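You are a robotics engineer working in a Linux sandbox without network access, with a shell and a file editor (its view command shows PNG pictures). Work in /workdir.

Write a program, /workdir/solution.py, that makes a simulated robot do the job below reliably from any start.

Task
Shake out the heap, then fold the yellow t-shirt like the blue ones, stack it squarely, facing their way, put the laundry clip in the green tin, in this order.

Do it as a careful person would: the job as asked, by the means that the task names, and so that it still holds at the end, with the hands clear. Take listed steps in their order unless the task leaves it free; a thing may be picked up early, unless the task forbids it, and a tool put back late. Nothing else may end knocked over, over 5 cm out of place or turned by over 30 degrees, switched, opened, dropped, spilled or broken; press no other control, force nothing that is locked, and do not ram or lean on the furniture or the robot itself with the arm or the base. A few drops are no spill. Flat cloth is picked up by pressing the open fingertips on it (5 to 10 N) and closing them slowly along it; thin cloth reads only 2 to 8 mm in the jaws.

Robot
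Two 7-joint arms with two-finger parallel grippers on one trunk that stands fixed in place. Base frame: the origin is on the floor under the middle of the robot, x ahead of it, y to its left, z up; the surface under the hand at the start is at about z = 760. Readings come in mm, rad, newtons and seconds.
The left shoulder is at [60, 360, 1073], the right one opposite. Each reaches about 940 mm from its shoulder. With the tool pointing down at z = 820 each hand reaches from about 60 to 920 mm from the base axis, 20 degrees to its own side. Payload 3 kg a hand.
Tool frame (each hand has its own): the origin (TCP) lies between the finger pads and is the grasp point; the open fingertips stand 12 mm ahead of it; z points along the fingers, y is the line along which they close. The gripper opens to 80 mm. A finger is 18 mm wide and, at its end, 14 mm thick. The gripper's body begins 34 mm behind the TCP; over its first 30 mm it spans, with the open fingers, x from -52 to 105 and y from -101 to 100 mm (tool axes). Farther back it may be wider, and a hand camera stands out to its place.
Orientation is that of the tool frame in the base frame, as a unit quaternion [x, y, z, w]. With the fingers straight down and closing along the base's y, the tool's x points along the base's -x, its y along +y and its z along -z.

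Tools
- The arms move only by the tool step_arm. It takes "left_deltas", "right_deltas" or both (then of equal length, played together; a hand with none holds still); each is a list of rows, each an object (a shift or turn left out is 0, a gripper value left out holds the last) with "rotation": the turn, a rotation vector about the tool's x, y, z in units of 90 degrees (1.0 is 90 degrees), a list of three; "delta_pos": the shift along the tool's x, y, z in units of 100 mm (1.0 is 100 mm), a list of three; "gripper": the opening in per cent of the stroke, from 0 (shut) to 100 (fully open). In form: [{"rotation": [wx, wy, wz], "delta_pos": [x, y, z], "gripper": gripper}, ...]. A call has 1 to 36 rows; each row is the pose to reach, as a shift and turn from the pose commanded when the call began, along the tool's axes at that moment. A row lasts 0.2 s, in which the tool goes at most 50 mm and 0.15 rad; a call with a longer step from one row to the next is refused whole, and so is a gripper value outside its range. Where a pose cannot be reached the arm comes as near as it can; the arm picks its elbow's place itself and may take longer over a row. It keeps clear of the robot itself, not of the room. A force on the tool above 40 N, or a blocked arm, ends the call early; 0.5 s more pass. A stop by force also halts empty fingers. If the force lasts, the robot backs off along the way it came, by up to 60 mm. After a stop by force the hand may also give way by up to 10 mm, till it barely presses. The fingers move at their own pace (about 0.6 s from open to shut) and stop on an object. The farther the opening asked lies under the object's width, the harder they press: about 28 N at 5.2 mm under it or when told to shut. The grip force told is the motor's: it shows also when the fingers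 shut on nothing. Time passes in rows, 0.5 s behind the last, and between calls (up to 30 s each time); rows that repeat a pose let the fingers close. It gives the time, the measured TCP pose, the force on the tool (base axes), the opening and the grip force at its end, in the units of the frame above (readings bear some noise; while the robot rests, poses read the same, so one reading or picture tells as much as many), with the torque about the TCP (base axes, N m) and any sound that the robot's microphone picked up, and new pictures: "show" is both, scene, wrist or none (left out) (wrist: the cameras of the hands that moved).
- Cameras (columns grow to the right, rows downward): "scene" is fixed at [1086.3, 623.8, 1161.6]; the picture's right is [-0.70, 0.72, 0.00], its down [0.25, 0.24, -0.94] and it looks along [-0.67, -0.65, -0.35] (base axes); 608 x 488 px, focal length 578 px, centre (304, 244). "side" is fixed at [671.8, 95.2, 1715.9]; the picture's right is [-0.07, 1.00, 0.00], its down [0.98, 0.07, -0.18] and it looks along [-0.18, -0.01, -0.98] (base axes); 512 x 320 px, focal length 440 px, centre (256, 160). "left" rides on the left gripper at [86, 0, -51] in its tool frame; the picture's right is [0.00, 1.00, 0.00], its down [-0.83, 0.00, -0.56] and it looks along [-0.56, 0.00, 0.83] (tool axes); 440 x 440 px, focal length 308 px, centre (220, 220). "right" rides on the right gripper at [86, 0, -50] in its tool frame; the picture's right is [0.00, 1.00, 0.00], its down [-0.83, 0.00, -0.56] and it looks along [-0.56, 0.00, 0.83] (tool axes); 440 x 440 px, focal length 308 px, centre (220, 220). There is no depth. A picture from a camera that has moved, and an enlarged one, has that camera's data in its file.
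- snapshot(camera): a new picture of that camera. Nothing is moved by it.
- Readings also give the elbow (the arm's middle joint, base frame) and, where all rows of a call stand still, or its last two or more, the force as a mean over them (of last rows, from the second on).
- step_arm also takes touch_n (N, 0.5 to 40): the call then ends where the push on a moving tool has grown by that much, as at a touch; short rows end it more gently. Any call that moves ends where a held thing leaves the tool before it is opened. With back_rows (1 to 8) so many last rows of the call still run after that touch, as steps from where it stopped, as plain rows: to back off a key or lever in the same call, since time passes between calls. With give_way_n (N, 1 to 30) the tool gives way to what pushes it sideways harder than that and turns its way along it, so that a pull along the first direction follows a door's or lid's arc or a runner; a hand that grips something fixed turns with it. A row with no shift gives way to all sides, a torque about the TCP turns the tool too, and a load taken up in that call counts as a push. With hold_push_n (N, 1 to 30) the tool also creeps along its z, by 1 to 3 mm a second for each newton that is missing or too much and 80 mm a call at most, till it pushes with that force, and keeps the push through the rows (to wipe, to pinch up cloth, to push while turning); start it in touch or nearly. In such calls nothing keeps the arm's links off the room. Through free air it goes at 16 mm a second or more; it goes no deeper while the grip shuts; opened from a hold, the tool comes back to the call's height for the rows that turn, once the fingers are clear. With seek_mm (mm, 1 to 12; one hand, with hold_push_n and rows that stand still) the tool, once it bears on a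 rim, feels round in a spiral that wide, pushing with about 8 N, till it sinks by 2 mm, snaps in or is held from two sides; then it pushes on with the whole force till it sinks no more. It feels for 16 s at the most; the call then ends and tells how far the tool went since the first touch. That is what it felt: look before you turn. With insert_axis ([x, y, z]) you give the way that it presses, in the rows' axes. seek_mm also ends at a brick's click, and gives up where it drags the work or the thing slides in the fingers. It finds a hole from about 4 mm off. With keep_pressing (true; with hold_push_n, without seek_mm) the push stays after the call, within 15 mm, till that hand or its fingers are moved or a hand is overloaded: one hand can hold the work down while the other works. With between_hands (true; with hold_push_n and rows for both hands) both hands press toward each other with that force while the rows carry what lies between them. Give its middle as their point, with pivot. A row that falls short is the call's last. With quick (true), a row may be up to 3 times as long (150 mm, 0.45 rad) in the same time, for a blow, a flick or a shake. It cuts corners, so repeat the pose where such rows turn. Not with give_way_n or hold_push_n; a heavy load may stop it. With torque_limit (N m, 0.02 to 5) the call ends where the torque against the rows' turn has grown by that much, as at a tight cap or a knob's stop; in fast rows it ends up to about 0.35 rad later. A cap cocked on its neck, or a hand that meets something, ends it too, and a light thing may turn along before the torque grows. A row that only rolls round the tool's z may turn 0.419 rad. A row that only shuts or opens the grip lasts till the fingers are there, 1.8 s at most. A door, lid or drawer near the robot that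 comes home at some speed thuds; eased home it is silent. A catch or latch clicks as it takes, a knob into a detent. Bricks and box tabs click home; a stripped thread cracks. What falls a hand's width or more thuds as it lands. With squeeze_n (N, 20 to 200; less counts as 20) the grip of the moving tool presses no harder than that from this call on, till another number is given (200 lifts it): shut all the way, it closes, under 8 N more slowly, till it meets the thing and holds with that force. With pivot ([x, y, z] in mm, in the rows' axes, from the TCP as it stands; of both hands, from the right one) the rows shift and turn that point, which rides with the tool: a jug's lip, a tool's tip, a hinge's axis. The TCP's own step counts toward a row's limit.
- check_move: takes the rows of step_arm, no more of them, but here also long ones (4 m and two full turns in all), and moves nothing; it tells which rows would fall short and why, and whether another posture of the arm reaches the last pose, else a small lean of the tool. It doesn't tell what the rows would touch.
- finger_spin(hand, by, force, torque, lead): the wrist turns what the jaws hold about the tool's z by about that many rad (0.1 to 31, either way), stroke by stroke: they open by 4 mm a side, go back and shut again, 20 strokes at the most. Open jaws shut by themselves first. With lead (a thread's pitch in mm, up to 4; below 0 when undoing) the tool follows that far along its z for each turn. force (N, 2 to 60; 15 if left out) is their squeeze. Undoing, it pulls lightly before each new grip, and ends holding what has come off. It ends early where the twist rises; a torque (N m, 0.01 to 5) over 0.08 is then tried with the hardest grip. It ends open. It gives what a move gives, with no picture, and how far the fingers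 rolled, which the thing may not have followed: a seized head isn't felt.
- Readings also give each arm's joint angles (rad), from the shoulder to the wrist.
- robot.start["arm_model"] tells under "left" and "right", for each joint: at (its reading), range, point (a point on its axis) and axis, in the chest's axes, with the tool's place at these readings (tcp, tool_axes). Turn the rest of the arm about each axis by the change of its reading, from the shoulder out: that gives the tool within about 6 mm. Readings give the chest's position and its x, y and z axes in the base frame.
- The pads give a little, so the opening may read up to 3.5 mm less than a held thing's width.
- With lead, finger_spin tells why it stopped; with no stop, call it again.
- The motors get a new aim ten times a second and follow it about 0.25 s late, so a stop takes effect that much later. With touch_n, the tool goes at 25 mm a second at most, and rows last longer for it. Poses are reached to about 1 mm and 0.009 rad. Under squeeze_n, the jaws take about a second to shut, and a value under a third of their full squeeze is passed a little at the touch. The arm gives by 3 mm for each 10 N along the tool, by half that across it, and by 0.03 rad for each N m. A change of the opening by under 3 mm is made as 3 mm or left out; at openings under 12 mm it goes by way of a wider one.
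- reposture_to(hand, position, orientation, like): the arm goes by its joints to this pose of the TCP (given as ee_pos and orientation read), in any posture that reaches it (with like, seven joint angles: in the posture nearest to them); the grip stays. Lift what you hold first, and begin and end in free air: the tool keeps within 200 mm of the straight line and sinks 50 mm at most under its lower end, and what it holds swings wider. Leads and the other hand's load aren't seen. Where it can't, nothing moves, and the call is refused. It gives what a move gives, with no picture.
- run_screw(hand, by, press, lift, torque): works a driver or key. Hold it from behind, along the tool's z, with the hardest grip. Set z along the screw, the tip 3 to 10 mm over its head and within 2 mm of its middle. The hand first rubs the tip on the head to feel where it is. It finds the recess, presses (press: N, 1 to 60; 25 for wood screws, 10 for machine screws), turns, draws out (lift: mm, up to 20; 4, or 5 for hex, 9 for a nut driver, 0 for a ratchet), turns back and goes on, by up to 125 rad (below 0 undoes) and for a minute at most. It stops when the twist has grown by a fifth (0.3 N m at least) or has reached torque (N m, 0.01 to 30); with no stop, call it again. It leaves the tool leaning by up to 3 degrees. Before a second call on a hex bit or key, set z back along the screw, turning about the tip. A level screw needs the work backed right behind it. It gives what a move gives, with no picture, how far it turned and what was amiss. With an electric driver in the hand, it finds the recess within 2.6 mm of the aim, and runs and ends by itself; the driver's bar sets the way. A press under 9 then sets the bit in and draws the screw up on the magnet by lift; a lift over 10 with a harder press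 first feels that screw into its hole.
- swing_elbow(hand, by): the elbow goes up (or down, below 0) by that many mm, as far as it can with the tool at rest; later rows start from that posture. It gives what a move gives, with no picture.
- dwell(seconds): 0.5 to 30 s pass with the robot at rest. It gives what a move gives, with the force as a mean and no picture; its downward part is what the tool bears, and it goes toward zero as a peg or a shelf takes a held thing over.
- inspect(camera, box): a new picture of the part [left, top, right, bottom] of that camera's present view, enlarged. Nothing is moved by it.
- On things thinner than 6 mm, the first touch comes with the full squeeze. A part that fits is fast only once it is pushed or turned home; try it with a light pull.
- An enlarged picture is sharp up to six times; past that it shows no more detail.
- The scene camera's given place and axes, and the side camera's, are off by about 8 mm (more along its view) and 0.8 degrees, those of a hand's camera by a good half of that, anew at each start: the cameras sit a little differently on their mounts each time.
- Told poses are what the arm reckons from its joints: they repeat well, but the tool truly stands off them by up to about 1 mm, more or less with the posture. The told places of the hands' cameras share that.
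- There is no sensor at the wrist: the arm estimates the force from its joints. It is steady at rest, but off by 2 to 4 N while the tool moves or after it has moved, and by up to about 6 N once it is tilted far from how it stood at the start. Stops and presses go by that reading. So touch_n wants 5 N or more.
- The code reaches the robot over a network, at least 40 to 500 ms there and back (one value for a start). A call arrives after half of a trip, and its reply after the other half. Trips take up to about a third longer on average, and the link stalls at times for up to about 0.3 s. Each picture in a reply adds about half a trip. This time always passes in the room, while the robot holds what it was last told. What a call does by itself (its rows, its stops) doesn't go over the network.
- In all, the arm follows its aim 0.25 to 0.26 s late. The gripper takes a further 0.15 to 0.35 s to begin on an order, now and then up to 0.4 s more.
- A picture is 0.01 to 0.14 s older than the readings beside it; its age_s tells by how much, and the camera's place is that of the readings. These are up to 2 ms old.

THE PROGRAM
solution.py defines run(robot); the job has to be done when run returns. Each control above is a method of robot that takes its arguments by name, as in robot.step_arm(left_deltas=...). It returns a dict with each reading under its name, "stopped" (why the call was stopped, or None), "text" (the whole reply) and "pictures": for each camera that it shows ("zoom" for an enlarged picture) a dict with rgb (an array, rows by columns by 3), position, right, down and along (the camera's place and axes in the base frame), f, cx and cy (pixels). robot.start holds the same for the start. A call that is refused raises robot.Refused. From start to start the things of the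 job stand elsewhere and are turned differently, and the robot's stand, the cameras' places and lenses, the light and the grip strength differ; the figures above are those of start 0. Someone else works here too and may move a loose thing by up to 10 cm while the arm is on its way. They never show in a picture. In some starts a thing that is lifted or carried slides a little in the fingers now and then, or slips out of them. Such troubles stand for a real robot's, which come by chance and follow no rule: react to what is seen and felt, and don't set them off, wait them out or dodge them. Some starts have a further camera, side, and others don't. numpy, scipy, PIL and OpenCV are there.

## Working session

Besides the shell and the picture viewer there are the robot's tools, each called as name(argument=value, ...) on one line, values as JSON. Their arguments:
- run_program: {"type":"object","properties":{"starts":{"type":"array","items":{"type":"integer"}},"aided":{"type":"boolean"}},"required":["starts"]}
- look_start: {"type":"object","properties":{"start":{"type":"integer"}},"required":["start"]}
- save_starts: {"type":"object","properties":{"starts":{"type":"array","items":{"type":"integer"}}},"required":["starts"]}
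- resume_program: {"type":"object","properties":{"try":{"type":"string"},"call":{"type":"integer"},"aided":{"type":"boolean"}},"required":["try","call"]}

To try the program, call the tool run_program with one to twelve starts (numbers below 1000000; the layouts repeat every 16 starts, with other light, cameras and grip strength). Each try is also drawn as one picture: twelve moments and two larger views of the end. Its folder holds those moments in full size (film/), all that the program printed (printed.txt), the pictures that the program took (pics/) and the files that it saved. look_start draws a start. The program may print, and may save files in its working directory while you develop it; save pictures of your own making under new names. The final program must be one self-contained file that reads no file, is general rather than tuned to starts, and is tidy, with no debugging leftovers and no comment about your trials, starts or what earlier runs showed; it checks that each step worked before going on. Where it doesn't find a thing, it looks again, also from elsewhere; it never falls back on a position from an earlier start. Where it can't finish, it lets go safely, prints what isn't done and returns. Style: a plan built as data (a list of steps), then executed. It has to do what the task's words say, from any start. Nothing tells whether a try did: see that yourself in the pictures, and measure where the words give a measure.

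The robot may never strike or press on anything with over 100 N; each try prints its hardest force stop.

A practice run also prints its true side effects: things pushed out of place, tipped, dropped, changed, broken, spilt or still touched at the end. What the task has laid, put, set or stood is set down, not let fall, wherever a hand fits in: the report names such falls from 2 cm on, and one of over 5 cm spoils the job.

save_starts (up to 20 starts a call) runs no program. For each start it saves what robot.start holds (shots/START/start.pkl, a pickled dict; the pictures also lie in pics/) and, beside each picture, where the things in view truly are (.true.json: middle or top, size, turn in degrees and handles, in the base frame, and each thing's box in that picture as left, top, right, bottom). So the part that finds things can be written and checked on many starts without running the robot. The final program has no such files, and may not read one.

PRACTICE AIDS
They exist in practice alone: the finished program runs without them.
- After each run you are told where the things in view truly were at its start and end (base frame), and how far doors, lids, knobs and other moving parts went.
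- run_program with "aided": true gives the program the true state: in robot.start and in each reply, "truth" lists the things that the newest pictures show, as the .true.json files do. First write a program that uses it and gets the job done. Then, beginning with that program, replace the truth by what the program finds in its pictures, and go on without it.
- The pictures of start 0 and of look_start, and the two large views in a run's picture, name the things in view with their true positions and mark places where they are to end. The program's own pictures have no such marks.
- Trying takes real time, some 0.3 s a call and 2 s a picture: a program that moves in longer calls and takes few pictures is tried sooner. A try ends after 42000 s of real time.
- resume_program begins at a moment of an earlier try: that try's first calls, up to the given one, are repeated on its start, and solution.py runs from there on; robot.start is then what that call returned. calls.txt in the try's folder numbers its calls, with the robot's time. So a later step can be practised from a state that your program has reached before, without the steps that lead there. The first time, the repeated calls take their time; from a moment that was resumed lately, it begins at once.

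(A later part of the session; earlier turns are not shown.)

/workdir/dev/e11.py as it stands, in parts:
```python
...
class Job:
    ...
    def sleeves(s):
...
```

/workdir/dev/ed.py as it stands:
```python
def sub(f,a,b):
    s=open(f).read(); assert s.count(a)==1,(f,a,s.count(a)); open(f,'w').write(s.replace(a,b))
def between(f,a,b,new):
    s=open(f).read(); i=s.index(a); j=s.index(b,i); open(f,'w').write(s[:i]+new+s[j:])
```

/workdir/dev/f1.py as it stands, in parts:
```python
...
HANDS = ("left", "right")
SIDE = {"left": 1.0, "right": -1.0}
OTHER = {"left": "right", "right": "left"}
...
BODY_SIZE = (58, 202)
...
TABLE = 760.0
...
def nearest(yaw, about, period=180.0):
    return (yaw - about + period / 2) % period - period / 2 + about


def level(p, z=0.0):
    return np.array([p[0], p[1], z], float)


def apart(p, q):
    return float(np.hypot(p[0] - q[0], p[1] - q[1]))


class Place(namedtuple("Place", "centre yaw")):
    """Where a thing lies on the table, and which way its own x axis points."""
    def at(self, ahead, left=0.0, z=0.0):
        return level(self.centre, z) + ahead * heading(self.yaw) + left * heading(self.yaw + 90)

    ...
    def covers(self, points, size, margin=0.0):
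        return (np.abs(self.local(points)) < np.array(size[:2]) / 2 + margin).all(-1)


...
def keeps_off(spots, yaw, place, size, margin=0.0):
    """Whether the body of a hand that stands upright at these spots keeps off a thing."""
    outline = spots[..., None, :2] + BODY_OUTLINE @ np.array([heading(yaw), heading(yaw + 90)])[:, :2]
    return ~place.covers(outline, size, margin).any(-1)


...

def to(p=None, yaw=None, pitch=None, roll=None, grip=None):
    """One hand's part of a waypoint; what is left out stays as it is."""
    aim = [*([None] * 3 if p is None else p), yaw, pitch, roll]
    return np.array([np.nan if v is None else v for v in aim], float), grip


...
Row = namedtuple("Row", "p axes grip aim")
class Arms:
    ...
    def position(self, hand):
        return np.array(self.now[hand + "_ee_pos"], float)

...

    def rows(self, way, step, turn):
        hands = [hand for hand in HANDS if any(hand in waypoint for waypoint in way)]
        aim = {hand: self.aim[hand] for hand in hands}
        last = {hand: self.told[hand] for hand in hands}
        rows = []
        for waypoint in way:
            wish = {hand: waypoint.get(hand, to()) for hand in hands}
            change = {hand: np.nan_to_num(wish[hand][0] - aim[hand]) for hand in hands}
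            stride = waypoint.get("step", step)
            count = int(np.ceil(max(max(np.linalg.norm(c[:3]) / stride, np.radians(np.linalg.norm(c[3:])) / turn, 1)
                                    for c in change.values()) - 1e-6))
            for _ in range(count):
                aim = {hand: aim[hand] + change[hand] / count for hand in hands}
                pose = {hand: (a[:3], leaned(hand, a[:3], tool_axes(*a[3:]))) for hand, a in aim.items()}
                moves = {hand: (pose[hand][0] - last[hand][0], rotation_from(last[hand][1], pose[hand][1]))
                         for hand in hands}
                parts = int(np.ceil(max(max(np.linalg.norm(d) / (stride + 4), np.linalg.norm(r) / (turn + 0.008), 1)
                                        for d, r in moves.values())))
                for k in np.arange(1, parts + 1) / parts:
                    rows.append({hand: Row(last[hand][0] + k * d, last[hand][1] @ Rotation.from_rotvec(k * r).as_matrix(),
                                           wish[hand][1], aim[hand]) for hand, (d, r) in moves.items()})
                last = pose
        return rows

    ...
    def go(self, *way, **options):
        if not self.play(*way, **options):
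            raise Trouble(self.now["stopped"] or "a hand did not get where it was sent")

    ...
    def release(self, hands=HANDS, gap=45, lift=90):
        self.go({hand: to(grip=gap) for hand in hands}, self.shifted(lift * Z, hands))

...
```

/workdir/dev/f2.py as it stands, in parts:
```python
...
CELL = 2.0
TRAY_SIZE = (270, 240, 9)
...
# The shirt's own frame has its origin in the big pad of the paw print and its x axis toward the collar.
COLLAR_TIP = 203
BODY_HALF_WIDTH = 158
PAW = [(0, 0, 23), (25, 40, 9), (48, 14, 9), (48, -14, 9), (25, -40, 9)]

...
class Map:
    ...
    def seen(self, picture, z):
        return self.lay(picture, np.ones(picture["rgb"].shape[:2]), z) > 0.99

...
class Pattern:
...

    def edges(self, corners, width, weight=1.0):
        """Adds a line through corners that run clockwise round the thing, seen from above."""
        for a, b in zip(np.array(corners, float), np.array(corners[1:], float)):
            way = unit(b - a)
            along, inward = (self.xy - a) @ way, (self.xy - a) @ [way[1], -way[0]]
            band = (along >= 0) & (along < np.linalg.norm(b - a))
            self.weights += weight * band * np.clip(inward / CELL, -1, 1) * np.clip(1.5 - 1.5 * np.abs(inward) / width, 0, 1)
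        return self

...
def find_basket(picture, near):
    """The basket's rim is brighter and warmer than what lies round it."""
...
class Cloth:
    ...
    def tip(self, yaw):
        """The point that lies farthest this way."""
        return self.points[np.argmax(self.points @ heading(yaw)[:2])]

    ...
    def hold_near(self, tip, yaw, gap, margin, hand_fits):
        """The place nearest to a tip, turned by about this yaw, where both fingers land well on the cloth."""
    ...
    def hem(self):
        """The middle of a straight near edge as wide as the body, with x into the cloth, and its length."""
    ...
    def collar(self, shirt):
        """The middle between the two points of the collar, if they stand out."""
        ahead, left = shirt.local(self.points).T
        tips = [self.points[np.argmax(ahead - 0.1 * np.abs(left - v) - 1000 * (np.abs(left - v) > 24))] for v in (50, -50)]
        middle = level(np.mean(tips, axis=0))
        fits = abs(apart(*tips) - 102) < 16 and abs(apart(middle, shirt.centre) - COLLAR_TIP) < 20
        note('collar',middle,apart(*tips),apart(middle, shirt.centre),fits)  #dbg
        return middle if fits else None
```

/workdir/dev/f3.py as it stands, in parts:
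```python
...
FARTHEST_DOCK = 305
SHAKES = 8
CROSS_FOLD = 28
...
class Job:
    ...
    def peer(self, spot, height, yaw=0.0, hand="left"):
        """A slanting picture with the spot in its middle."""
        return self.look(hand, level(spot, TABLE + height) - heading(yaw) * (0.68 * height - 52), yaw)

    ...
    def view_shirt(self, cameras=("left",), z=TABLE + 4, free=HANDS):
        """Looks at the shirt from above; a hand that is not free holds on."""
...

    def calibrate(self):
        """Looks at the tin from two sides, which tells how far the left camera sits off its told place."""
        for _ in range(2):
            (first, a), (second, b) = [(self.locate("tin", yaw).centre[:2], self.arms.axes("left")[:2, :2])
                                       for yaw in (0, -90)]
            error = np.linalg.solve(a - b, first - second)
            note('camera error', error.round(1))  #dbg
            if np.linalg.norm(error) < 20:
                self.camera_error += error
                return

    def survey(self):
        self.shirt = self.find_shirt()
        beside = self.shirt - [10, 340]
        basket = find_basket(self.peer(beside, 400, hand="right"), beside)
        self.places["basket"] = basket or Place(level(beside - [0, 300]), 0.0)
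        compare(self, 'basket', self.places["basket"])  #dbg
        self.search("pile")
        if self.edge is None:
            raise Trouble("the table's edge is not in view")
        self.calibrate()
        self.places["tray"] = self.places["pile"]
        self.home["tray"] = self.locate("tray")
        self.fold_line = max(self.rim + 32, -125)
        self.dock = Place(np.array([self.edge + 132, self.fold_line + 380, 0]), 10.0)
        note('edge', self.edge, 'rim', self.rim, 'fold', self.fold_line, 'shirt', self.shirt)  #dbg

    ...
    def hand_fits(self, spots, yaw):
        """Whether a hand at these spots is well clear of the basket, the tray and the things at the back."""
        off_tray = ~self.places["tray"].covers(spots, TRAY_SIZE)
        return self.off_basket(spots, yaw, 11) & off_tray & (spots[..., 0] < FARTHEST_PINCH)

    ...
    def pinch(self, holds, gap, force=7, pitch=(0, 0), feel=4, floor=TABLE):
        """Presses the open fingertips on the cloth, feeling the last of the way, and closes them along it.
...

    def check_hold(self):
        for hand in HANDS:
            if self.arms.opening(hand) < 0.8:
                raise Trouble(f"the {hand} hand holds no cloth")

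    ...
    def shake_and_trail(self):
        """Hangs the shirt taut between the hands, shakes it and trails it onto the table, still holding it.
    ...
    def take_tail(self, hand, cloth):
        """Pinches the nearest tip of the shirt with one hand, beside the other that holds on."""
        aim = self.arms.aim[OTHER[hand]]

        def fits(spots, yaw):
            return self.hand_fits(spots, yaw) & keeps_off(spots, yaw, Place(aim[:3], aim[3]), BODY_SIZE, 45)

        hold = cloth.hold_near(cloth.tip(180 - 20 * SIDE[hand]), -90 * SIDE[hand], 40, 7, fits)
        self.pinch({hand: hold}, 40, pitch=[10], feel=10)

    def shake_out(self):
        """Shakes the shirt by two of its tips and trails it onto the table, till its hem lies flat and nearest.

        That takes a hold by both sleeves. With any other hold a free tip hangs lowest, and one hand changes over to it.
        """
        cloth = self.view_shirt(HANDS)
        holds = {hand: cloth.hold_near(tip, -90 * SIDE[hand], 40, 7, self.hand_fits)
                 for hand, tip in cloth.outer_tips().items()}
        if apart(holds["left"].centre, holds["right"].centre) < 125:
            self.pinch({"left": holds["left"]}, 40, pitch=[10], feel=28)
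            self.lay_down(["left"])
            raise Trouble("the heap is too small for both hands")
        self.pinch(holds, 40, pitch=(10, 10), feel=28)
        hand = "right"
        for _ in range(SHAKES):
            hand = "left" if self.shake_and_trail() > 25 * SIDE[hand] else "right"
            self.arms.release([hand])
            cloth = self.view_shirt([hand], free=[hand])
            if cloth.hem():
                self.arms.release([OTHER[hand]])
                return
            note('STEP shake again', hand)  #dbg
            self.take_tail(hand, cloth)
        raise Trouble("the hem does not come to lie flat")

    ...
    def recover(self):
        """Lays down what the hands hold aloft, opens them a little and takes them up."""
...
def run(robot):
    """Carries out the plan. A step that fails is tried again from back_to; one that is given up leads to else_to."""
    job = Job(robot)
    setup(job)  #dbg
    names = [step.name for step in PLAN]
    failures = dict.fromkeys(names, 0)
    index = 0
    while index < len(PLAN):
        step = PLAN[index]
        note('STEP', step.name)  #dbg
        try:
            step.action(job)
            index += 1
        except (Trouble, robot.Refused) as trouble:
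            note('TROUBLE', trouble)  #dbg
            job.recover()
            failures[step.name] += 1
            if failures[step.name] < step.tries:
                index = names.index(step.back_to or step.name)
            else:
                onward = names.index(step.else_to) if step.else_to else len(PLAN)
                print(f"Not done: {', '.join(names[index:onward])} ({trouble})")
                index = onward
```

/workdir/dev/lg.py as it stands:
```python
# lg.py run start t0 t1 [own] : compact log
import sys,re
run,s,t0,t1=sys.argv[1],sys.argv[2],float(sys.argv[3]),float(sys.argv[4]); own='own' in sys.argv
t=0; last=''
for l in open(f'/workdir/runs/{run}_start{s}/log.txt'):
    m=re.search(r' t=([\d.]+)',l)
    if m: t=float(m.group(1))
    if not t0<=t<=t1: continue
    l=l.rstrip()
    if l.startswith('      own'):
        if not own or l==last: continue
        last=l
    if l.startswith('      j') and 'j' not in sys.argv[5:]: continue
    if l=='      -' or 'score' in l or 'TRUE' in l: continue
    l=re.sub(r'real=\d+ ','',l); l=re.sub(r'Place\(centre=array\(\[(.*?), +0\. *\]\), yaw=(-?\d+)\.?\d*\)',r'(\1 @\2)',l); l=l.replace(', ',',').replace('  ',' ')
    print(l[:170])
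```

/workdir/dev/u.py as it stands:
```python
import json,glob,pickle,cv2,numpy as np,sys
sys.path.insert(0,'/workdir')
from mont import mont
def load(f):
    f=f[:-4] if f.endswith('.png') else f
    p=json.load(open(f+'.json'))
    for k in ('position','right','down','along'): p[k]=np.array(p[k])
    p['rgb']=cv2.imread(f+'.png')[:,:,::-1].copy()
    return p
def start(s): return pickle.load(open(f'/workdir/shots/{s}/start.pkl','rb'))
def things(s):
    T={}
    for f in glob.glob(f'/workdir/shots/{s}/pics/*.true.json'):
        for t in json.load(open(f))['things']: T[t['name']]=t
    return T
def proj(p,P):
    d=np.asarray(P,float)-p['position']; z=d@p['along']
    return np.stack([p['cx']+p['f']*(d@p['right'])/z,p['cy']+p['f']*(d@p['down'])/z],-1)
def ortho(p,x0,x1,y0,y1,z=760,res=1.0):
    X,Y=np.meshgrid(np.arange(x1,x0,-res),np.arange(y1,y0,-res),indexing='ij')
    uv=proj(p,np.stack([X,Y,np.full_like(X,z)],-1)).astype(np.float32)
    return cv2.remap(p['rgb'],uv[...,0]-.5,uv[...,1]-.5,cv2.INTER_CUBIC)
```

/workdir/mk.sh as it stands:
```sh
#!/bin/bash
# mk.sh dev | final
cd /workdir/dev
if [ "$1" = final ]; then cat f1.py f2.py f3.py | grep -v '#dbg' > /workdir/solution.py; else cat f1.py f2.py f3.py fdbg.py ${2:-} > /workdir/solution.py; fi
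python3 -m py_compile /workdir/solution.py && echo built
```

```bash
cd /workdir/dev && python3 lg.py 025 36 270 345 | tail -42 | cut -c1-140; echo; python3 lg.py 025 27 535 565 | cut -c1-140
```

```text
pushed  t=277.4 L [715,400,784] 80.0 [-3,-2,1] R [560,-128,1100] 79.9 [0,1,-1]
.push_tray t=279.9 L [664,402,869] 80.0 [1,0,-1] R [560,-128,1100] 79.9 [0,1,0]
.look   t=282.4 L [634,409,969] 80.0 [0,1,-1] R [560,-128,1100] 79.9 [0,1,0]
  seen tray [823.9 403.1] -1.5 err [ 1.9 -1.9] 0.5
.pull_tray t=284.8 L [669,456,826] 80.0 [-1,-1,1] R [560,-128,1100] 79.9 [0,0,0]
.pull_tray t=287.3 L [703,454,788] 80.0 [2,-1,-2] R [560,-128,1100] 79.9 [-1,0,-1]
hooked  t=288.6 L [704,454,780] 80.0 [1,0,-1] R [560,-128,1100] 79.9 [-1,0,-1]
slid   t=290.6 L [682,479,781] 79.4 [4,-3,2] R [560,-128,1100] 79.9 [-1,0,-1]
.pull_tray t=292.6 L [643,481,868] 80.0 [0,-2,-2] R [560,-128,1100] 79.9 [0,0,1]
.look   t=294.3 L [613,431,969] 80.0 [0,1,-1] R [560,-128,1100] 79.9 [-1,2,-1]
  seen tray [807.7 416. ] -0.8 err [ 1.7 -1. ] 0.2
STEP put the tin back
.look   t=298.2 L [633,737,990] 80.0 [-1,0,-1] R [560,-128,1100] 79.9 [0,0,0]
  seen tin [633.3 630.3] -98.7 err [-0.7 -0.7] 0.3
tin    t=302.6 L [619,491,850] 22.1 [0,1,-1] R [560,-128,1100] 79.9 [1,2,-1]
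.look   t=304.5 L [623,631,990] 80.0 [0,-1,0] R [560,-127,1100] 79.9 [1,0,0]
  seen tin [622.9 528.3] -99.0 err [-0.1 -1.7] 0.0
STEP put the clip in the tin
.look   t=306.5 L [624,633,990] 80.0 [1,-1,-1] R [560,-128,1100] 79.9 [1,0,0]
  seen tin [622.7 528.5] -98.7 err [-0.3 -1.5] 0.3
.look   t=309.3 L [550,761,976] 80.0 [0,0,-1] R [560,-127,1100] 79.9 [0,0,-2]
  seen clip [644.4 762.1] 0.0 err [2.4 0.1] 0.0
over clip t=312.0 L [645,762,870] 50.0 [0,0,-1] R [560,-128,1100] 79.9 [1,1,-1]
.carry_clip t=314.2 L [645,762,797] 50.0 [1,0,-2] R [560,-128,1100] 79.9 [1,0,0]
.carry_clip t=315.8 L [645,762,777] 50.0 [1,-2,1] R [560,-128,1100] 79.9 [1,0,0]
clip   t=318.2 L [645,762,777] 0.0 [1,-1,0] R [560,-128,1100] 79.9 [1,0,0]
TROUBLE the clip is not in the fingers
.recover t=320.4 L [645,762,910] 30.0 [0,0,-1] R [560,-128,1100] 79.9 [0,1,0]
STEP put the clip in the tin
.look   t=322.9 L [623,632,991] 79.9 [1,0,-2] R [560,-128,1100] 79.9 [1,1,-1]
  seen tin [623.2 528.7] -98.7 err [ 0.2 -1.3] 0.3
.look   t=325.7 L [549,763,975] 79.9 [0,0,-3] R [560,-128,1100] 79.9 [0,0,-1]
  seen clip [647.4 836.1] 0.0 err [-0.6 -5.9] -5.0
over clip t=327.8 L [647,836,870] 49.9 [0,-1,1] R [560,-128,1100] 79.9 [0,0,0]
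.carry_clip t=329.5 L [651,844,796] 49.9 [1,1,-1] R [560,-128,1100] 79.9 [1,1,-1]
.carry_clip t=331.2 L [650,842,777] 49.9 [0,0,-1] R [560,-128,1100] 79.9 [1,1,-1]
clip   t=333.0 L [652,843,777] 17.4 [0,0,-1] R [560,-128,1100] 79.9 [1,1,-1]
.carry_clip t=336.7 L [623,529,821] 17.3 [1,2,0] R [560,-128,1100] 79.9 [-1,1,0]
.carry_clip t=339.2 L [624,529,783] 17.3 [1,1,-1] R [560,-128,1100] 79.9 [-1,1,0]
.carry_clip t=340.9 L [623,529,870] 30.4 [1,1,-2] R [560,-128,1100] 79.9 [1,0,1]
.look   t=342.8 L [623,633,991] 79.8 [2,0,-2] R [560,-128,1100] 79.9 [1,1,-1]
  seen tin [623.3 529. ] -98.7 err [ 0.3 -1. ] 0.3

.look   t=535.0 L [645,292,969] 80.0 [0,1,1] R [559,-186,1100] 80.0 [1,-1,-2]
  seen tray [835.3 298.7] 2.5 err [1.3 1.7] 0.5
STEP put the tin back
.look   t=538.3 L [632,636,990] 80.0 [0,0,0] R [560,-185,1100] 80.0 [1,-1,0]
  seen tin [632.4 529.8] -87.1 err [ 0.4 -0.2] -0.1
tin    t=542.6 L [639,375,850] 21.4 [-1,0,0] R [560,-185,1101] 80.0 [1,0,-1]
.look   t=544.6 L [636,516,990] 79.7 [1,1,1] R [560,-186,1100] 80.0 [0,0,-2]
  seen tin [637.2 415. ] -86.4 err [ 0.2 -0. ] 0.6
STEP put the clip in the tin
.look   t=546.1 L [637,519,990] 79.7 [0,-1,1] R [559,-186,1100] 80.0 [0,0,-2]
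  seen tin [637.2 414.9] -86.8 err [ 0.2 -0.1] 0.2
.look   t=548.8 L [550,661,976] 79.7 [0,-1,0] R [560,-184,1100] 80.0 [0,-1,-2]
  seen clip [641.4 662.5] 0.0 err [0.4 1.5] 0.0
over clip t=550.5 L [642,662,871] 49.6 [0,0,1] R [560,-184,1101] 80.0 [1,-1,-3]
.carry_clip t=551.8 L [643,662,796] 49.6 [0,1,2] R [560,-185,1101] 80.0 [1,-1,-3]
.carry_clip t=553.2 L [642,663,777] 49.6 [0,0,2] R [560,-184,1100] 80.0 [1,-1,-2]
clip   t=554.9 L [643,662,777] 0.0 [-1,1,0] R [560,-184,1100] 80.0 [1,-1,-3]
TROUBLE the clip is not in the fingers
.recover t=556.4 L [641,662,910] 30.1 [0,0,-1] R [560,-185,1100] 80.0 [2,-1,-2]
STEP put the clip in the tin
.look   t=558.7 L [636,520,991] 79.4 [-1,0,0] R [560,-186,1100] 80.0 [1,-2,-3]
  seen tin [637.1 415.1] -86.7 err [0.1 0.1] 0.3
.look   t=561.3 L [547,663,975] 79.4 [0,1,0] R [560,-185,1101] 80.0 [2,-2,-1]
  seen clip [641.2 569.6] -15.7 err [0.2 0.6] -4.7
```

View /workdir/runs/025_start36/film.png

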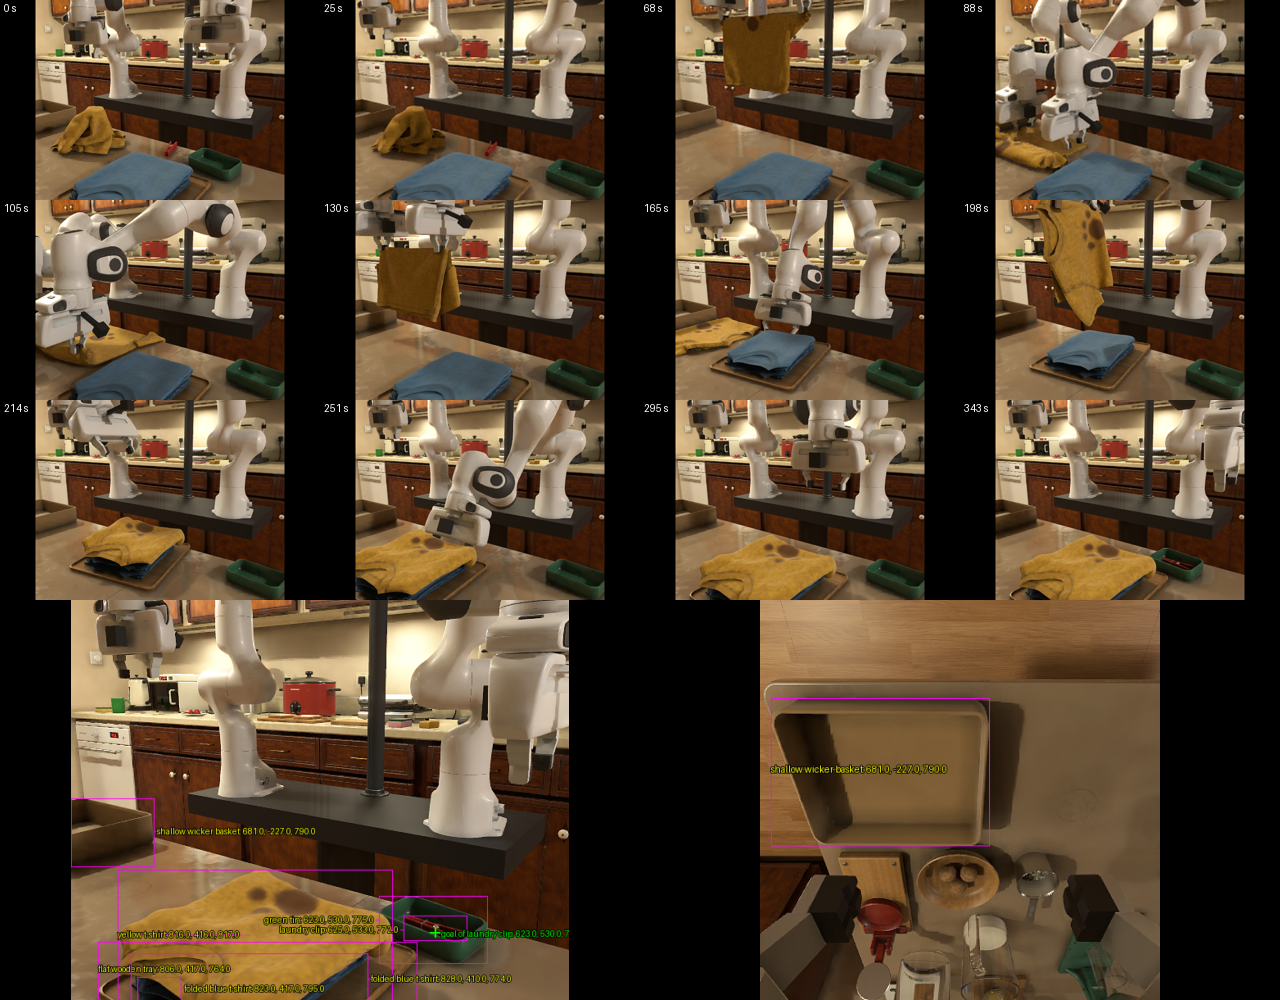

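```bash
cd /workdir/dev && cat ed.py && cp f1.py f1_025.py && cp f2.py f2_025.py && cp f3.py f3_025.py && cat f1.py f2.py f3.py | grep -v '#dbg' | awk 'length>120{print FILENAME": "length": "$0}'; cat fake2.py | head -90
```

```text
def sub(f,a,b):
    s=open(f).read(); assert s.count(a)==1,(f,a,s.count(a)); open(f,'w').write(s.replace(a,b))
def between(f,a,b,new):
    s=open(f).read(); i=s.index(a); j=s.index(b,i); open(f,'w').write(s[:i]+new+s[j:])
-: 122:                     rows.append({hand: Row(last[hand][0] + k * d, last[hand][1] @ Rotation.from_rotvec(k * r).as_matrix(),
-: 121:                     reply = self.robot.reposture_to(hand=hand, position=self.position(hand).tolist(), like=like.tolist(),
-: 125:             self.weights += weight * band * np.clip(inward / CELL, -1, 1) * np.clip(1.5 - 1.5 * np.abs(inward) / width, 0, 1)
-: 123:         tips = [self.points[np.argmax(ahead - 0.1 * np.abs(left - v) - 1000 * (np.abs(left - v) > 24))] for v in (50, -50)]
-: 121:         arms.go({"left": to(seen.at(0, 0, TABLE + 62))}, {"left": to(goal.at(0, 0, TABLE + 62), nearest(goal.yaw, -45))})
-: 123:         self.pinch({hand: Place(hem.at(inset, SIDE[hand] * reach[hand]), hem.yaw - 90 * SIDE[hand]) for hand in HANDS}, 36)
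-: 123:         self.pinch({hand: Place(waist.at(0, SIDE[hand] * reach[hand]), waist.yaw - 90 * SIDE[hand]) for hand in HANDS}, 36)
# kinematic dry run with drawn pictures and a collision check
import sys,os,numpy as np
from scipy.spatial.transform import Rotation as Rot
from u import *
TR={0:(876,180,14),1:(830,381,2),2:(876,380,-6),3:(886,386,-5),4:(829,436,0),5:(848,374,-2),6:(846,164,-9),8:(843,275,-3),9:(835,218,-3),10:(885,376,0),11:(842,315,5),15:(887,168,8)}
BK={0:-467,1:-263,2:-286,3:-270,4:-227,5:-293,6:-488,8:-345,9:-465,10:-242,11:-382,15:-474}
PTS={'finger':np.array([[x,y,12.] for x in(-9,9) for y in(-1,1)]),'body':np.array([[x,y,-34.] for x in(-25,0,25) for y in np.linspace(-101,101,15)]),'cam':np.array([[x,y,z] for x,z in((69,-62),(86,-50),(104,-38.)) for y in(-22,22)])}
class Fake:
    class Refused(Exception): pass
    def __init__(s,n):
        s.start=start(n); s.st=dict(s.start); s.calls=0; s.n=n; T=things(n); P=G['Place']; s.y0=y0=round(T['yellow t-shirt']['centre'][1]/50)*50
        s.o={'tin':P(np.array(T['green tin']['centre'][:2]+[0.]),T['green tin']['yaw']),'clip':P(np.array(T['laundry clip']['centre'][:2]+[0.]),T['laundry clip']['yaw']),'tray':P(np.array(TR[n][:2]+(0.,)),TR[n][2]),'basket':P(np.array([686,BK[n],0.]),0),'cup':P(np.array([940,y0-133,0.]),0),'bowl':P(np.array([910,y0-283,0.]),0)}
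        s.held=None; s.said=set()
    def hit(s,h,p,R,op):
        for part,Q in PTS.items():
            Q=Q.copy()
            if part=='finger': Q[:,1]*=op/2+14
            Q=p+Q@R.T; o=s.o
            for name,m,top in (('table',Q[:,0]>553,756),('basket',o['basket'].covers(Q,(220,270))&~o['basket'].covers(Q,(196,246)),820),('pile',o['tray'].covers(Q+[5,0,0],(229,189)),806),('tray',o['tray'].covers(Q,(250,240)),768),('tin',o['tin'].covers(Q,(120,80))&(part!='finger'),790),('cup',np.linalg.norm(o['cup'].local(Q),axis=1)<41,812),('bowl',np.linalg.norm(o['bowl'].local(Q),axis=1)<80,802)):
                if (m&(Q[:,2]<top+2)).any() and (STEP[0],h,part,name) not in s.said: s.said.add((STEP[0],h,part,name)); print('  HIT',STEP[0],h,part,name,p.round(),'by %.0f'%(top-Q[m,2].min()))
    def step_arm(s,left_deltas=None,right_deltas=None,quick=False,show='none',hold_push_n=0,**k):
        s.calls+=1; st=dict(s.st); n=0; P=G['Place']
        s.pin=getattr(s,'pin',0)*(getattr(s,'stp',0)==STEP[1])+(hold_push_n>0); s.stp=STEP[1]
        if left_deltas and right_deltas: assert len(left_deltas)==len(right_deltas)
        for h,D in (('left',left_deltas),('right',right_deltas)):
            if not D: continue
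            assert 1<=len(D)<=36; n=len(D)
            p0=np.array(st[h+'_ee_pos']);R0=Rot.from_quat(st[h+'_orientation']); lp,lr=np.zeros(3),Rot.identity()
            for r in D:
                p=np.array(r['delta_pos'])*100;R=Rot.from_rotvec(np.array(r['rotation'])*np.pi/2)
                assert np.linalg.norm(p-lp)<=(150 if quick else 50),(p,lp); assert (lr.inv()*R).magnitude()<=(.45 if quick else .15)
                lp,lr=p,R; q=p0+R0.apply(p); M=(R0*R).as_matrix()
                if G['stretch'](h,q,M)>716: print('far',s.calls,h,q.round())
                if 'gripper' in r: st[h+'_opening']=max(17 if 'clip' in STEP[0] else 5,r['gripper']*.8)
                yaw=G['bearing'](M[:,1])-90
                if h=='left':
                    on='clip' if 'clip' in STEP[0] and st['left_opening']<20 else 'tray' if STEP[0] in('make room for the shirt','bring the pile near','slide the pile back') and q[2]<785 else None
                    if on and not s.held: s.held=(P(q*[1,1,0],yaw).local(s.o[on].centre),s.o[on].yaw-yaw)
                    if on: s.o[on]=P(P(q*[1,1,0],yaw).at(*s.held[0]),yaw+s.held[1])
                    else: s.held=None
                    t=s.o['tin']
                    if ('tin back' in STEP[0] or 'for the tray' in STEP[0]) and q[2]<790:
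                        l=t.local(q); s.o['tin']=P(t.at(*(l-np.clip(l,[-47,-8],[47,8]))),t.yaw)
                if not s.held: s.hit(h,q-M[:,2]*(-9 if 0 else 0)+(M[:,2]*(q[2]-775) if 0<hold_push_n<11 else 0),M,st[h+'_opening'])
            st[h+'_ee_pos']=list(p0+R0.apply(lp)); st[h+'_orientation']=list((R0*lr).as_quat())
        st['time']+=n*.2+.7; st['pictures']={}; s.st=st
        if show!='none':
            s.render()
            if 'onto' in STEP[0]: cv2.imwrite(f'p{s.calls}.png',st['pictures']['left']['rgb'][...,::-1]); G['note']('   fake tray',s.calls,s.o['tray'])
        return st
    def render(s):
        st=s.st; P=G['Place']; y0=s.y0; J=JOB[0]
        half=[(191,0),(203,50),(160,145),(100,200),(20,160),(-209,158)]; face=True
        if 'spread' in STEP[0] and s.pin: pl=P(np.array([690 if s.n%2 else 640,y0-30,0.]),180*(s.n%2)+2)
        elif 'spread' in STEP[0] or 'shake' in STEP[0] and s.pin>2: pl=P(np.array([830,y0-30,0.]),3); half[:3]=[(30,0)]; half[1]=(30,190); face=False
        elif 'across' in STEP[0] and st['time']-STEP[1]<6: pl=P(np.array([690 if s.n%2 else 640,y0-30,0.]),180*(s.n%2)+2)
        elif 'across' in STEP[0] or 'pile' in STEP[0]: pl=P(np.array([655,J.fold_line+21,0.]),91); half[-1]=(-21,158)
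        else: pl=P(np.array([705,y0,0.]),20); half=[(80,0),(60,70),(0,105),(-70,50)]; face=False
        rect=lambda o,a,b,z:[o.at(x*a/2,y*b/2,z) for x,y in((1,1),(1,-1),(-1,-1),(-1,1))]
        polys=[(rect(P(np.array([y,0,0.]),0),60,3000,760),(170,110,62)) for y in(523,463,403)]
        polys+=[(rect(s.o['basket'],220,270,820),(150,112,66)),(rect(s.o['tray'],270,240,767),(110,72,38)),(rect(s.o['tray'],220,180,806),(70,95,112)),(rect(s.o['tin'],120,80,790),(45,62,45)),(rect(s.o['clip'],80,22,776),(130,48,38))]
        polys+=[([pl.at(a,v,763) for a,v in half+[(a,-v) for a,v in half[::-1]]],(150,105,33))]
        if face: polys+=[([pl.at(a+r*np.cos(t),v+r*np.sin(t),763) for t in np.arange(0,6.28,.4)],(80,50,30)) for a,v,r in G['PAW']]
        for h in ('left','right'):
            R=Rot.from_quat(st[h+'_orientation']).as_matrix(); p=np.array(st[h+'_ee_pos'])
            pic={'position':p+R@[90,-6,-49],'right':R[:,1],'down':R@[-.826,0,-.564],'along':R@[-.564,0,.826],'f':308.5,'cx':220.,'cy':220.}
            im=np.full((440,440,3),(110,88,63),np.uint8)
            for Q,c in polys:
                if ((np.array(Q)-pic['position'])@pic['along']>1).all(): cv2.fillPoly(im,[((proj(pic,Q)-.5)*8).clip(-90000,90000).astype(np.int32)],c,shift=3)
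            pic['rgb']=im; pic['position']=p+R@[86,0,-51]; st['pictures'][h]=pic
    def snapshot(s,camera): return s.st
if __name__=='__main__':
    os.makedirs('/tmp/fk',exist_ok=True); os.chdir('/tmp/fk')
    if os.path.exists('log.txt'): os.remove('log.txt')
    G={}; exec(open('/workdir/solution.py').read(),G); STEP=['',0]; JOB=[None]; G['hangs_across']=lambda *a: True; C=[0]
    def cs(self):
        self.view_pile(); C[0]+=1
        if C[0]==1: raise G['Trouble']('fake')
    G['Job'].check_stack=cs
    def wrap(step):
        def act(job): STEP[:]=step.name,f.st['time']; JOB[0]=job; step.action(job)
        return step._replace(action=act)
    G['PLAN'][:]=[wrap(x) for x in G['PLAN']]
    for n in map(int,sys.argv[1:]):
        f=Fake(n); G['run'](f); print(n,'calls',f.calls,'time %.0f'%f.st['time'])
```

```bash
cd /workdir/dev && grep -h -A0 'basket score\|seen basket' ../runs/02[345]_start*/log.txt | awk '/score/{print $3}' | sort -n | head -5; for f in ../runs/02[45]_start*/log.txt; do grep 'seen pile' $f | sed 's/.*err//' | tr '\n' ' '; done | fold -w 200; echo; cat > e26.py <<'E'
from ed import *
f='f1.py'
sub(f,'''                    rows.append({hand: Row(last[hand][0] + k * d, last[hand][1] @ Rotation.from_rotvec(k * r).as_matrix(),
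                                           wish[hand][1], aim[hand]) for hand, (d, r) in moves.items()})
''','''                    rows.append({hand: Row(last[hand][0] + k * d, turned(last[hand][1], k * r), wish[hand][1], aim[hand])
                                 for hand, (d, r) in moves.items()})
'''.replace("rows.append({hand: Row(last[hand][0] + k * d, turned(last[hand][1], k * r), wish[hand][1], aim[hand])\n                                 for",
 "rows.append({hand: Row(last[hand][0] + k * d, turned(last[hand][1], k * r), wish[hand][1],\n                                           aim[hand]) for"))
sub(f,'''def to(p=None''','''def turned(axes, rotation):
    return axes @ Rotation.from_rotvec(rotation).as_matrix()


def to(p=None''')
sub(f,'''                    reply = self.robot.reposture_to(hand=hand, position=self.position(hand).tolist(), like=like.tolist(),
                                                    orientation=list(self.now[hand + "_orientation"]))
''','''                    reply = self.robot.reposture_to(hand=hand, position=self.position(hand).tolist(),
                                                    orientation=list(self.now[hand + "_orientation"]),
                                                    like=like.tolist())
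''')
sub(f,'''    def rows(self, way, step, turn):
''','''    def rows(self, way, step, turn):
        """Cuts the way into rows that shift by at most step and turn by at most turn (rad)."""
''')
f='f2.py'
sub(f,'''            self.weights += weight * band * np.clip(inward / CELL, -1, 1) * np.clip(1.5 - 1.5 * np.abs(inward) / width, 0, 1)
''','''            fade = np.clip(1.5 - 1.5 * np.abs(inward) / width, 0, 1)
            self.weights += band * np.clip(inward / CELL, -1, 1) * fade
''')
sub(f,'def edges(self, corners, width, weight=1.0):','def edges(self, corners, width):')
sub(f,'''        tips = [self.points[np.argmax(ahead - 0.1 * np.abs(left - v) - 1000 * (np.abs(left - v) > 24))] for v in (50, -50)]
''','''        offsets = [np.abs(left - side * COLLAR_WIDTH / 2) for side in (1, -1)]
        tips = [self.points[np.argmax(ahead - 0.1 * offset - 1000 * (offset > 24))] for offset in offsets]
''')
sub(f,'abs(apart(*tips) - 102) < 16','abs(apart(*tips) - COLLAR_WIDTH) < 16')
sub(f,'COLLAR_TIP = 203\n','COLLAR_TIP = 203\nCOLLAR_WIDTH = 102\n')
f='f3.py'
sub(f,'''        arms.go({"left": to(seen.at(0, 0, TABLE + 62))}, {"left": to(goal.at(0, 0, TABLE + 62), nearest(goal.yaw, -45))})
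''','''        arms.go({"left": to(seen.at(0, 0, TABLE + 62))},
                {"left": to(goal.at(0, 0, TABLE + 62), nearest(goal.yaw, -45))})
''')
sub(f,'''        self.pinch({hand: Place(hem.at(inset, SIDE[hand] * reach[hand]), hem.yaw - 90 * SIDE[hand]) for hand in HANDS}, 36)
''','''        self.pinch_across(Place(hem.at(inset), hem.yaw), reach)
''')
sub(f,'''        self.pinch({hand: Place(waist.at(0, SIDE[hand] * reach[hand]), waist.yaw - 90 * SIDE[hand]) for hand in HANDS}, 36)
''','''        self.pinch_across(waist, reach)
''')
sub(f,'''    def check_hold(self):
''','''    def pinch_across(self, middle, reach):
        """Pinches a ridge across the shirt, each hand as far out from the middle as its reach says."""
        self.pinch({hand: Place(middle.at(0, SIDE[hand] * reach[hand]), middle.yaw - 90 * SIDE[hand])
                    for hand in HANDS}, 36)

    def check_hold(self):
''')
sub(f,'''        off_tray = ~self.places["tray"].covers(spots, TRAY_SIZE)
''','''        off_tray = ~self.places["tray"].covers(spots, TRAY_SIZE, 14)
''')
between(f,'''        aim = self.arms.aim[OTHER[hand]]

        def fits''','''        hold = cloth.hold_near(cloth.tip(180 - 20''','''        holder = self.arms.aim[OTHER[hand]]

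        def fits(spots, yaw):
            way = spots - holder[:2]
            beside = (np.linalg.norm(way, axis=1) > 175) & (SIDE[hand] * way[:, 1] > 80)
            return beside & self.hand_fits(spots, yaw) & keeps_off(spots, yaw, Place(holder, holder[3]), BODY_SIZE, 45)

''')
between(f,'''        That takes a hold by both sleeves.''','''        cloth = self.view_shirt(HANDS)
        holds''','''        That takes a hold by both sleeves. With any other hold a free tip hangs lowest, and the hand on its side
        changes over to it. No hand does so three times running, since the other one's hold may be the bad one.
        """
''')
between(f,'''        hand = "right"
        for _ in range(SHAKES):''','''            self.arms.release([hand])
            cloth = self.view_shirt([hand], free=[hand])''','''        hand, run_length = "right", 0
        for _ in range(SHAKES):
            change = SIDE[hand] * self.shake_and_trail() < 25 or run_length == 2
            hand, run_length = (OTHER[hand], 1) if change else (hand, run_length + 1)
''')
sub(f,'SHAKES = 8','SHAKES = 6')
sub(f,'''        beside = self.shirt - [10, 340]
        basket = find_basket(self.peer(beside, 400, hand="right"), beside)
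        self.places["basket"] = basket or Place(level(beside - [0, 300]), 0.0)
''','''        self.places["basket"] = self.basket_near(self.shirt - [10, 340])
''')
sub(f,'''    def calibrate(self):''','''    def basket_near(self, spot):
        """Where the basket stands; if none shows from two heights, it counts as standing out of the way."""
        for height in (400, 330):
            basket = find_basket(self.peer(spot, height, hand="right"), spot)
            if basket:
                return basket
        return Place(level(spot) - 300 * Y, 0.0)

    def calibrate(self):''')
sub(f,'''            job.recover()
''','''            with suppress(robot.Refused):
                job.recover()
''')
E
python3 e26.py && grep -n "run_length" f3.py && cd .. && ./mk.sh dev && cd dev && python3 fake2.py 1 4 6 2>&1 | grep -v 'tray \[\|finger pile' | tail -20
```

```text
0.08
0.081
0.084
0.085
0.086
 [-3.4 -7. ] 1.0  [-0.7 -5.5] 0.2  [-1.9 -4.8] -0.3  [-2.1 -7. ] -0.2  [-2.7 -5.1] -1.2  [-3.4 -7.6] 0.3  [-3.4 -5.1] 0.5  [-1.8 -6.1] 1.0  [-4.1 -6.7] 0.3  [-2.3 -6.1] -0.5  [-2.3 -7.5] -0.7  [-4.3 -
6.1] 0.6  [-4.7 -5.7] -0.4  [-5.  -4.7] 1.4  [-2.7 -5.6] 0.1  [-2.3 -4.1] -1.1  [-1.7 -6.6] -0.2  [-1.8 -5.2] -0.4  [-2.4 -5.8] 0.9  [-0.9 -4.4] 0.1  [-1.6 -4.7] 0.3  [-4.  -7.8] 1.0  [-4.  -7.5] 0.3 
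 [-2.  -6.5] 0.2  [-1.5 -9.2] 0.5  [-4.1 -6. ] -0.7 
404:        hand, run_length = "right", 0
406:            change = SIDE[hand] * self.shake_and_trail() < 25 or run_length == 2
407:            hand, run_length = (OTHER[hand], 1) if change else (hand, run_length + 1)
built
  HIT slide the pile back left body pile [623. 305. 788.] by -2
1 calls 222 time 434
4 calls 131 time 250
6 calls 136 time 262
```

```bash
cd /workdir && ./mk.sh final && awk 'length>120{print NR": "length}' solution.py; python3 -m pyflakes solution.py 2>&1 | head; grep -n 'note(\|mark(\|report(\|compare(\|log(' solution.py; wc -l solution.py; sed -n '/def shake_out/,/def spread/p' solution.py
```

```text
built
python3.13: No module named pyflakes
279:    r, g, b = np.moveaxis(np.log(cv2.GaussianBlur(picture["rgb"].astype(np.float32), (0, 0), 0.8) + 2.0), -1, 0)
1141 solution.py
    def shake_out(self):
        """Shakes the shirt by two of its tips and trails it onto the table, till its hem lies flat and nearest.

        That takes a hold by both sleeves. With any other hold a free tip hangs lowest, and the hand on its side
        changes over to it. No hand does so three times running, since the other one's hold may be the bad one.
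        """
        cloth = self.view_shirt(HANDS)
        holds = {hand: cloth.hold_near(tip, -90 * SIDE[hand], 40, 7, self.hand_fits)
                 for hand, tip in cloth.outer_tips().items()}
        if apart(holds["left"].centre, holds["right"].centre) < 125:
            self.pinch({"left": holds["left"]}, 40, pitch=[10], feel=28)
            self.lay_down(["left"])
            raise Trouble("the heap is too small for both hands")
        self.pinch(holds, 40, pitch=(10, 10), feel=28)
        hand, run_length = "right", 0
        for _ in range(SHAKES):
            change = SIDE[hand] * self.shake_and_trail() < 25 or run_length == 2
            hand, run_length = (OTHER[hand], 1) if change else (hand, run_length + 1)
            self.arms.release([hand])
            cloth = self.view_shirt([hand], free=[hand])
            if cloth.hem():
                self.arms.release([OTHER[hand]])
                return
            self.take_tail(hand, cloth)
        raise Trouble("the hem does not come to lie flat")

    def spread(self):
```

```bash
cd /workdir/dev && sed -i "s/G\['note'\]('   fake tray'/G.get('note',lambda *a:0)('   fake tray'/" fake2.py && python3 fake2.py 2 5 2>&1 | grep -v 'tray \[\|finger pile' | tail; cp ../solution.py final_026.py
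```

```text
2 calls 222 time 438
5 calls 131 time 250
```

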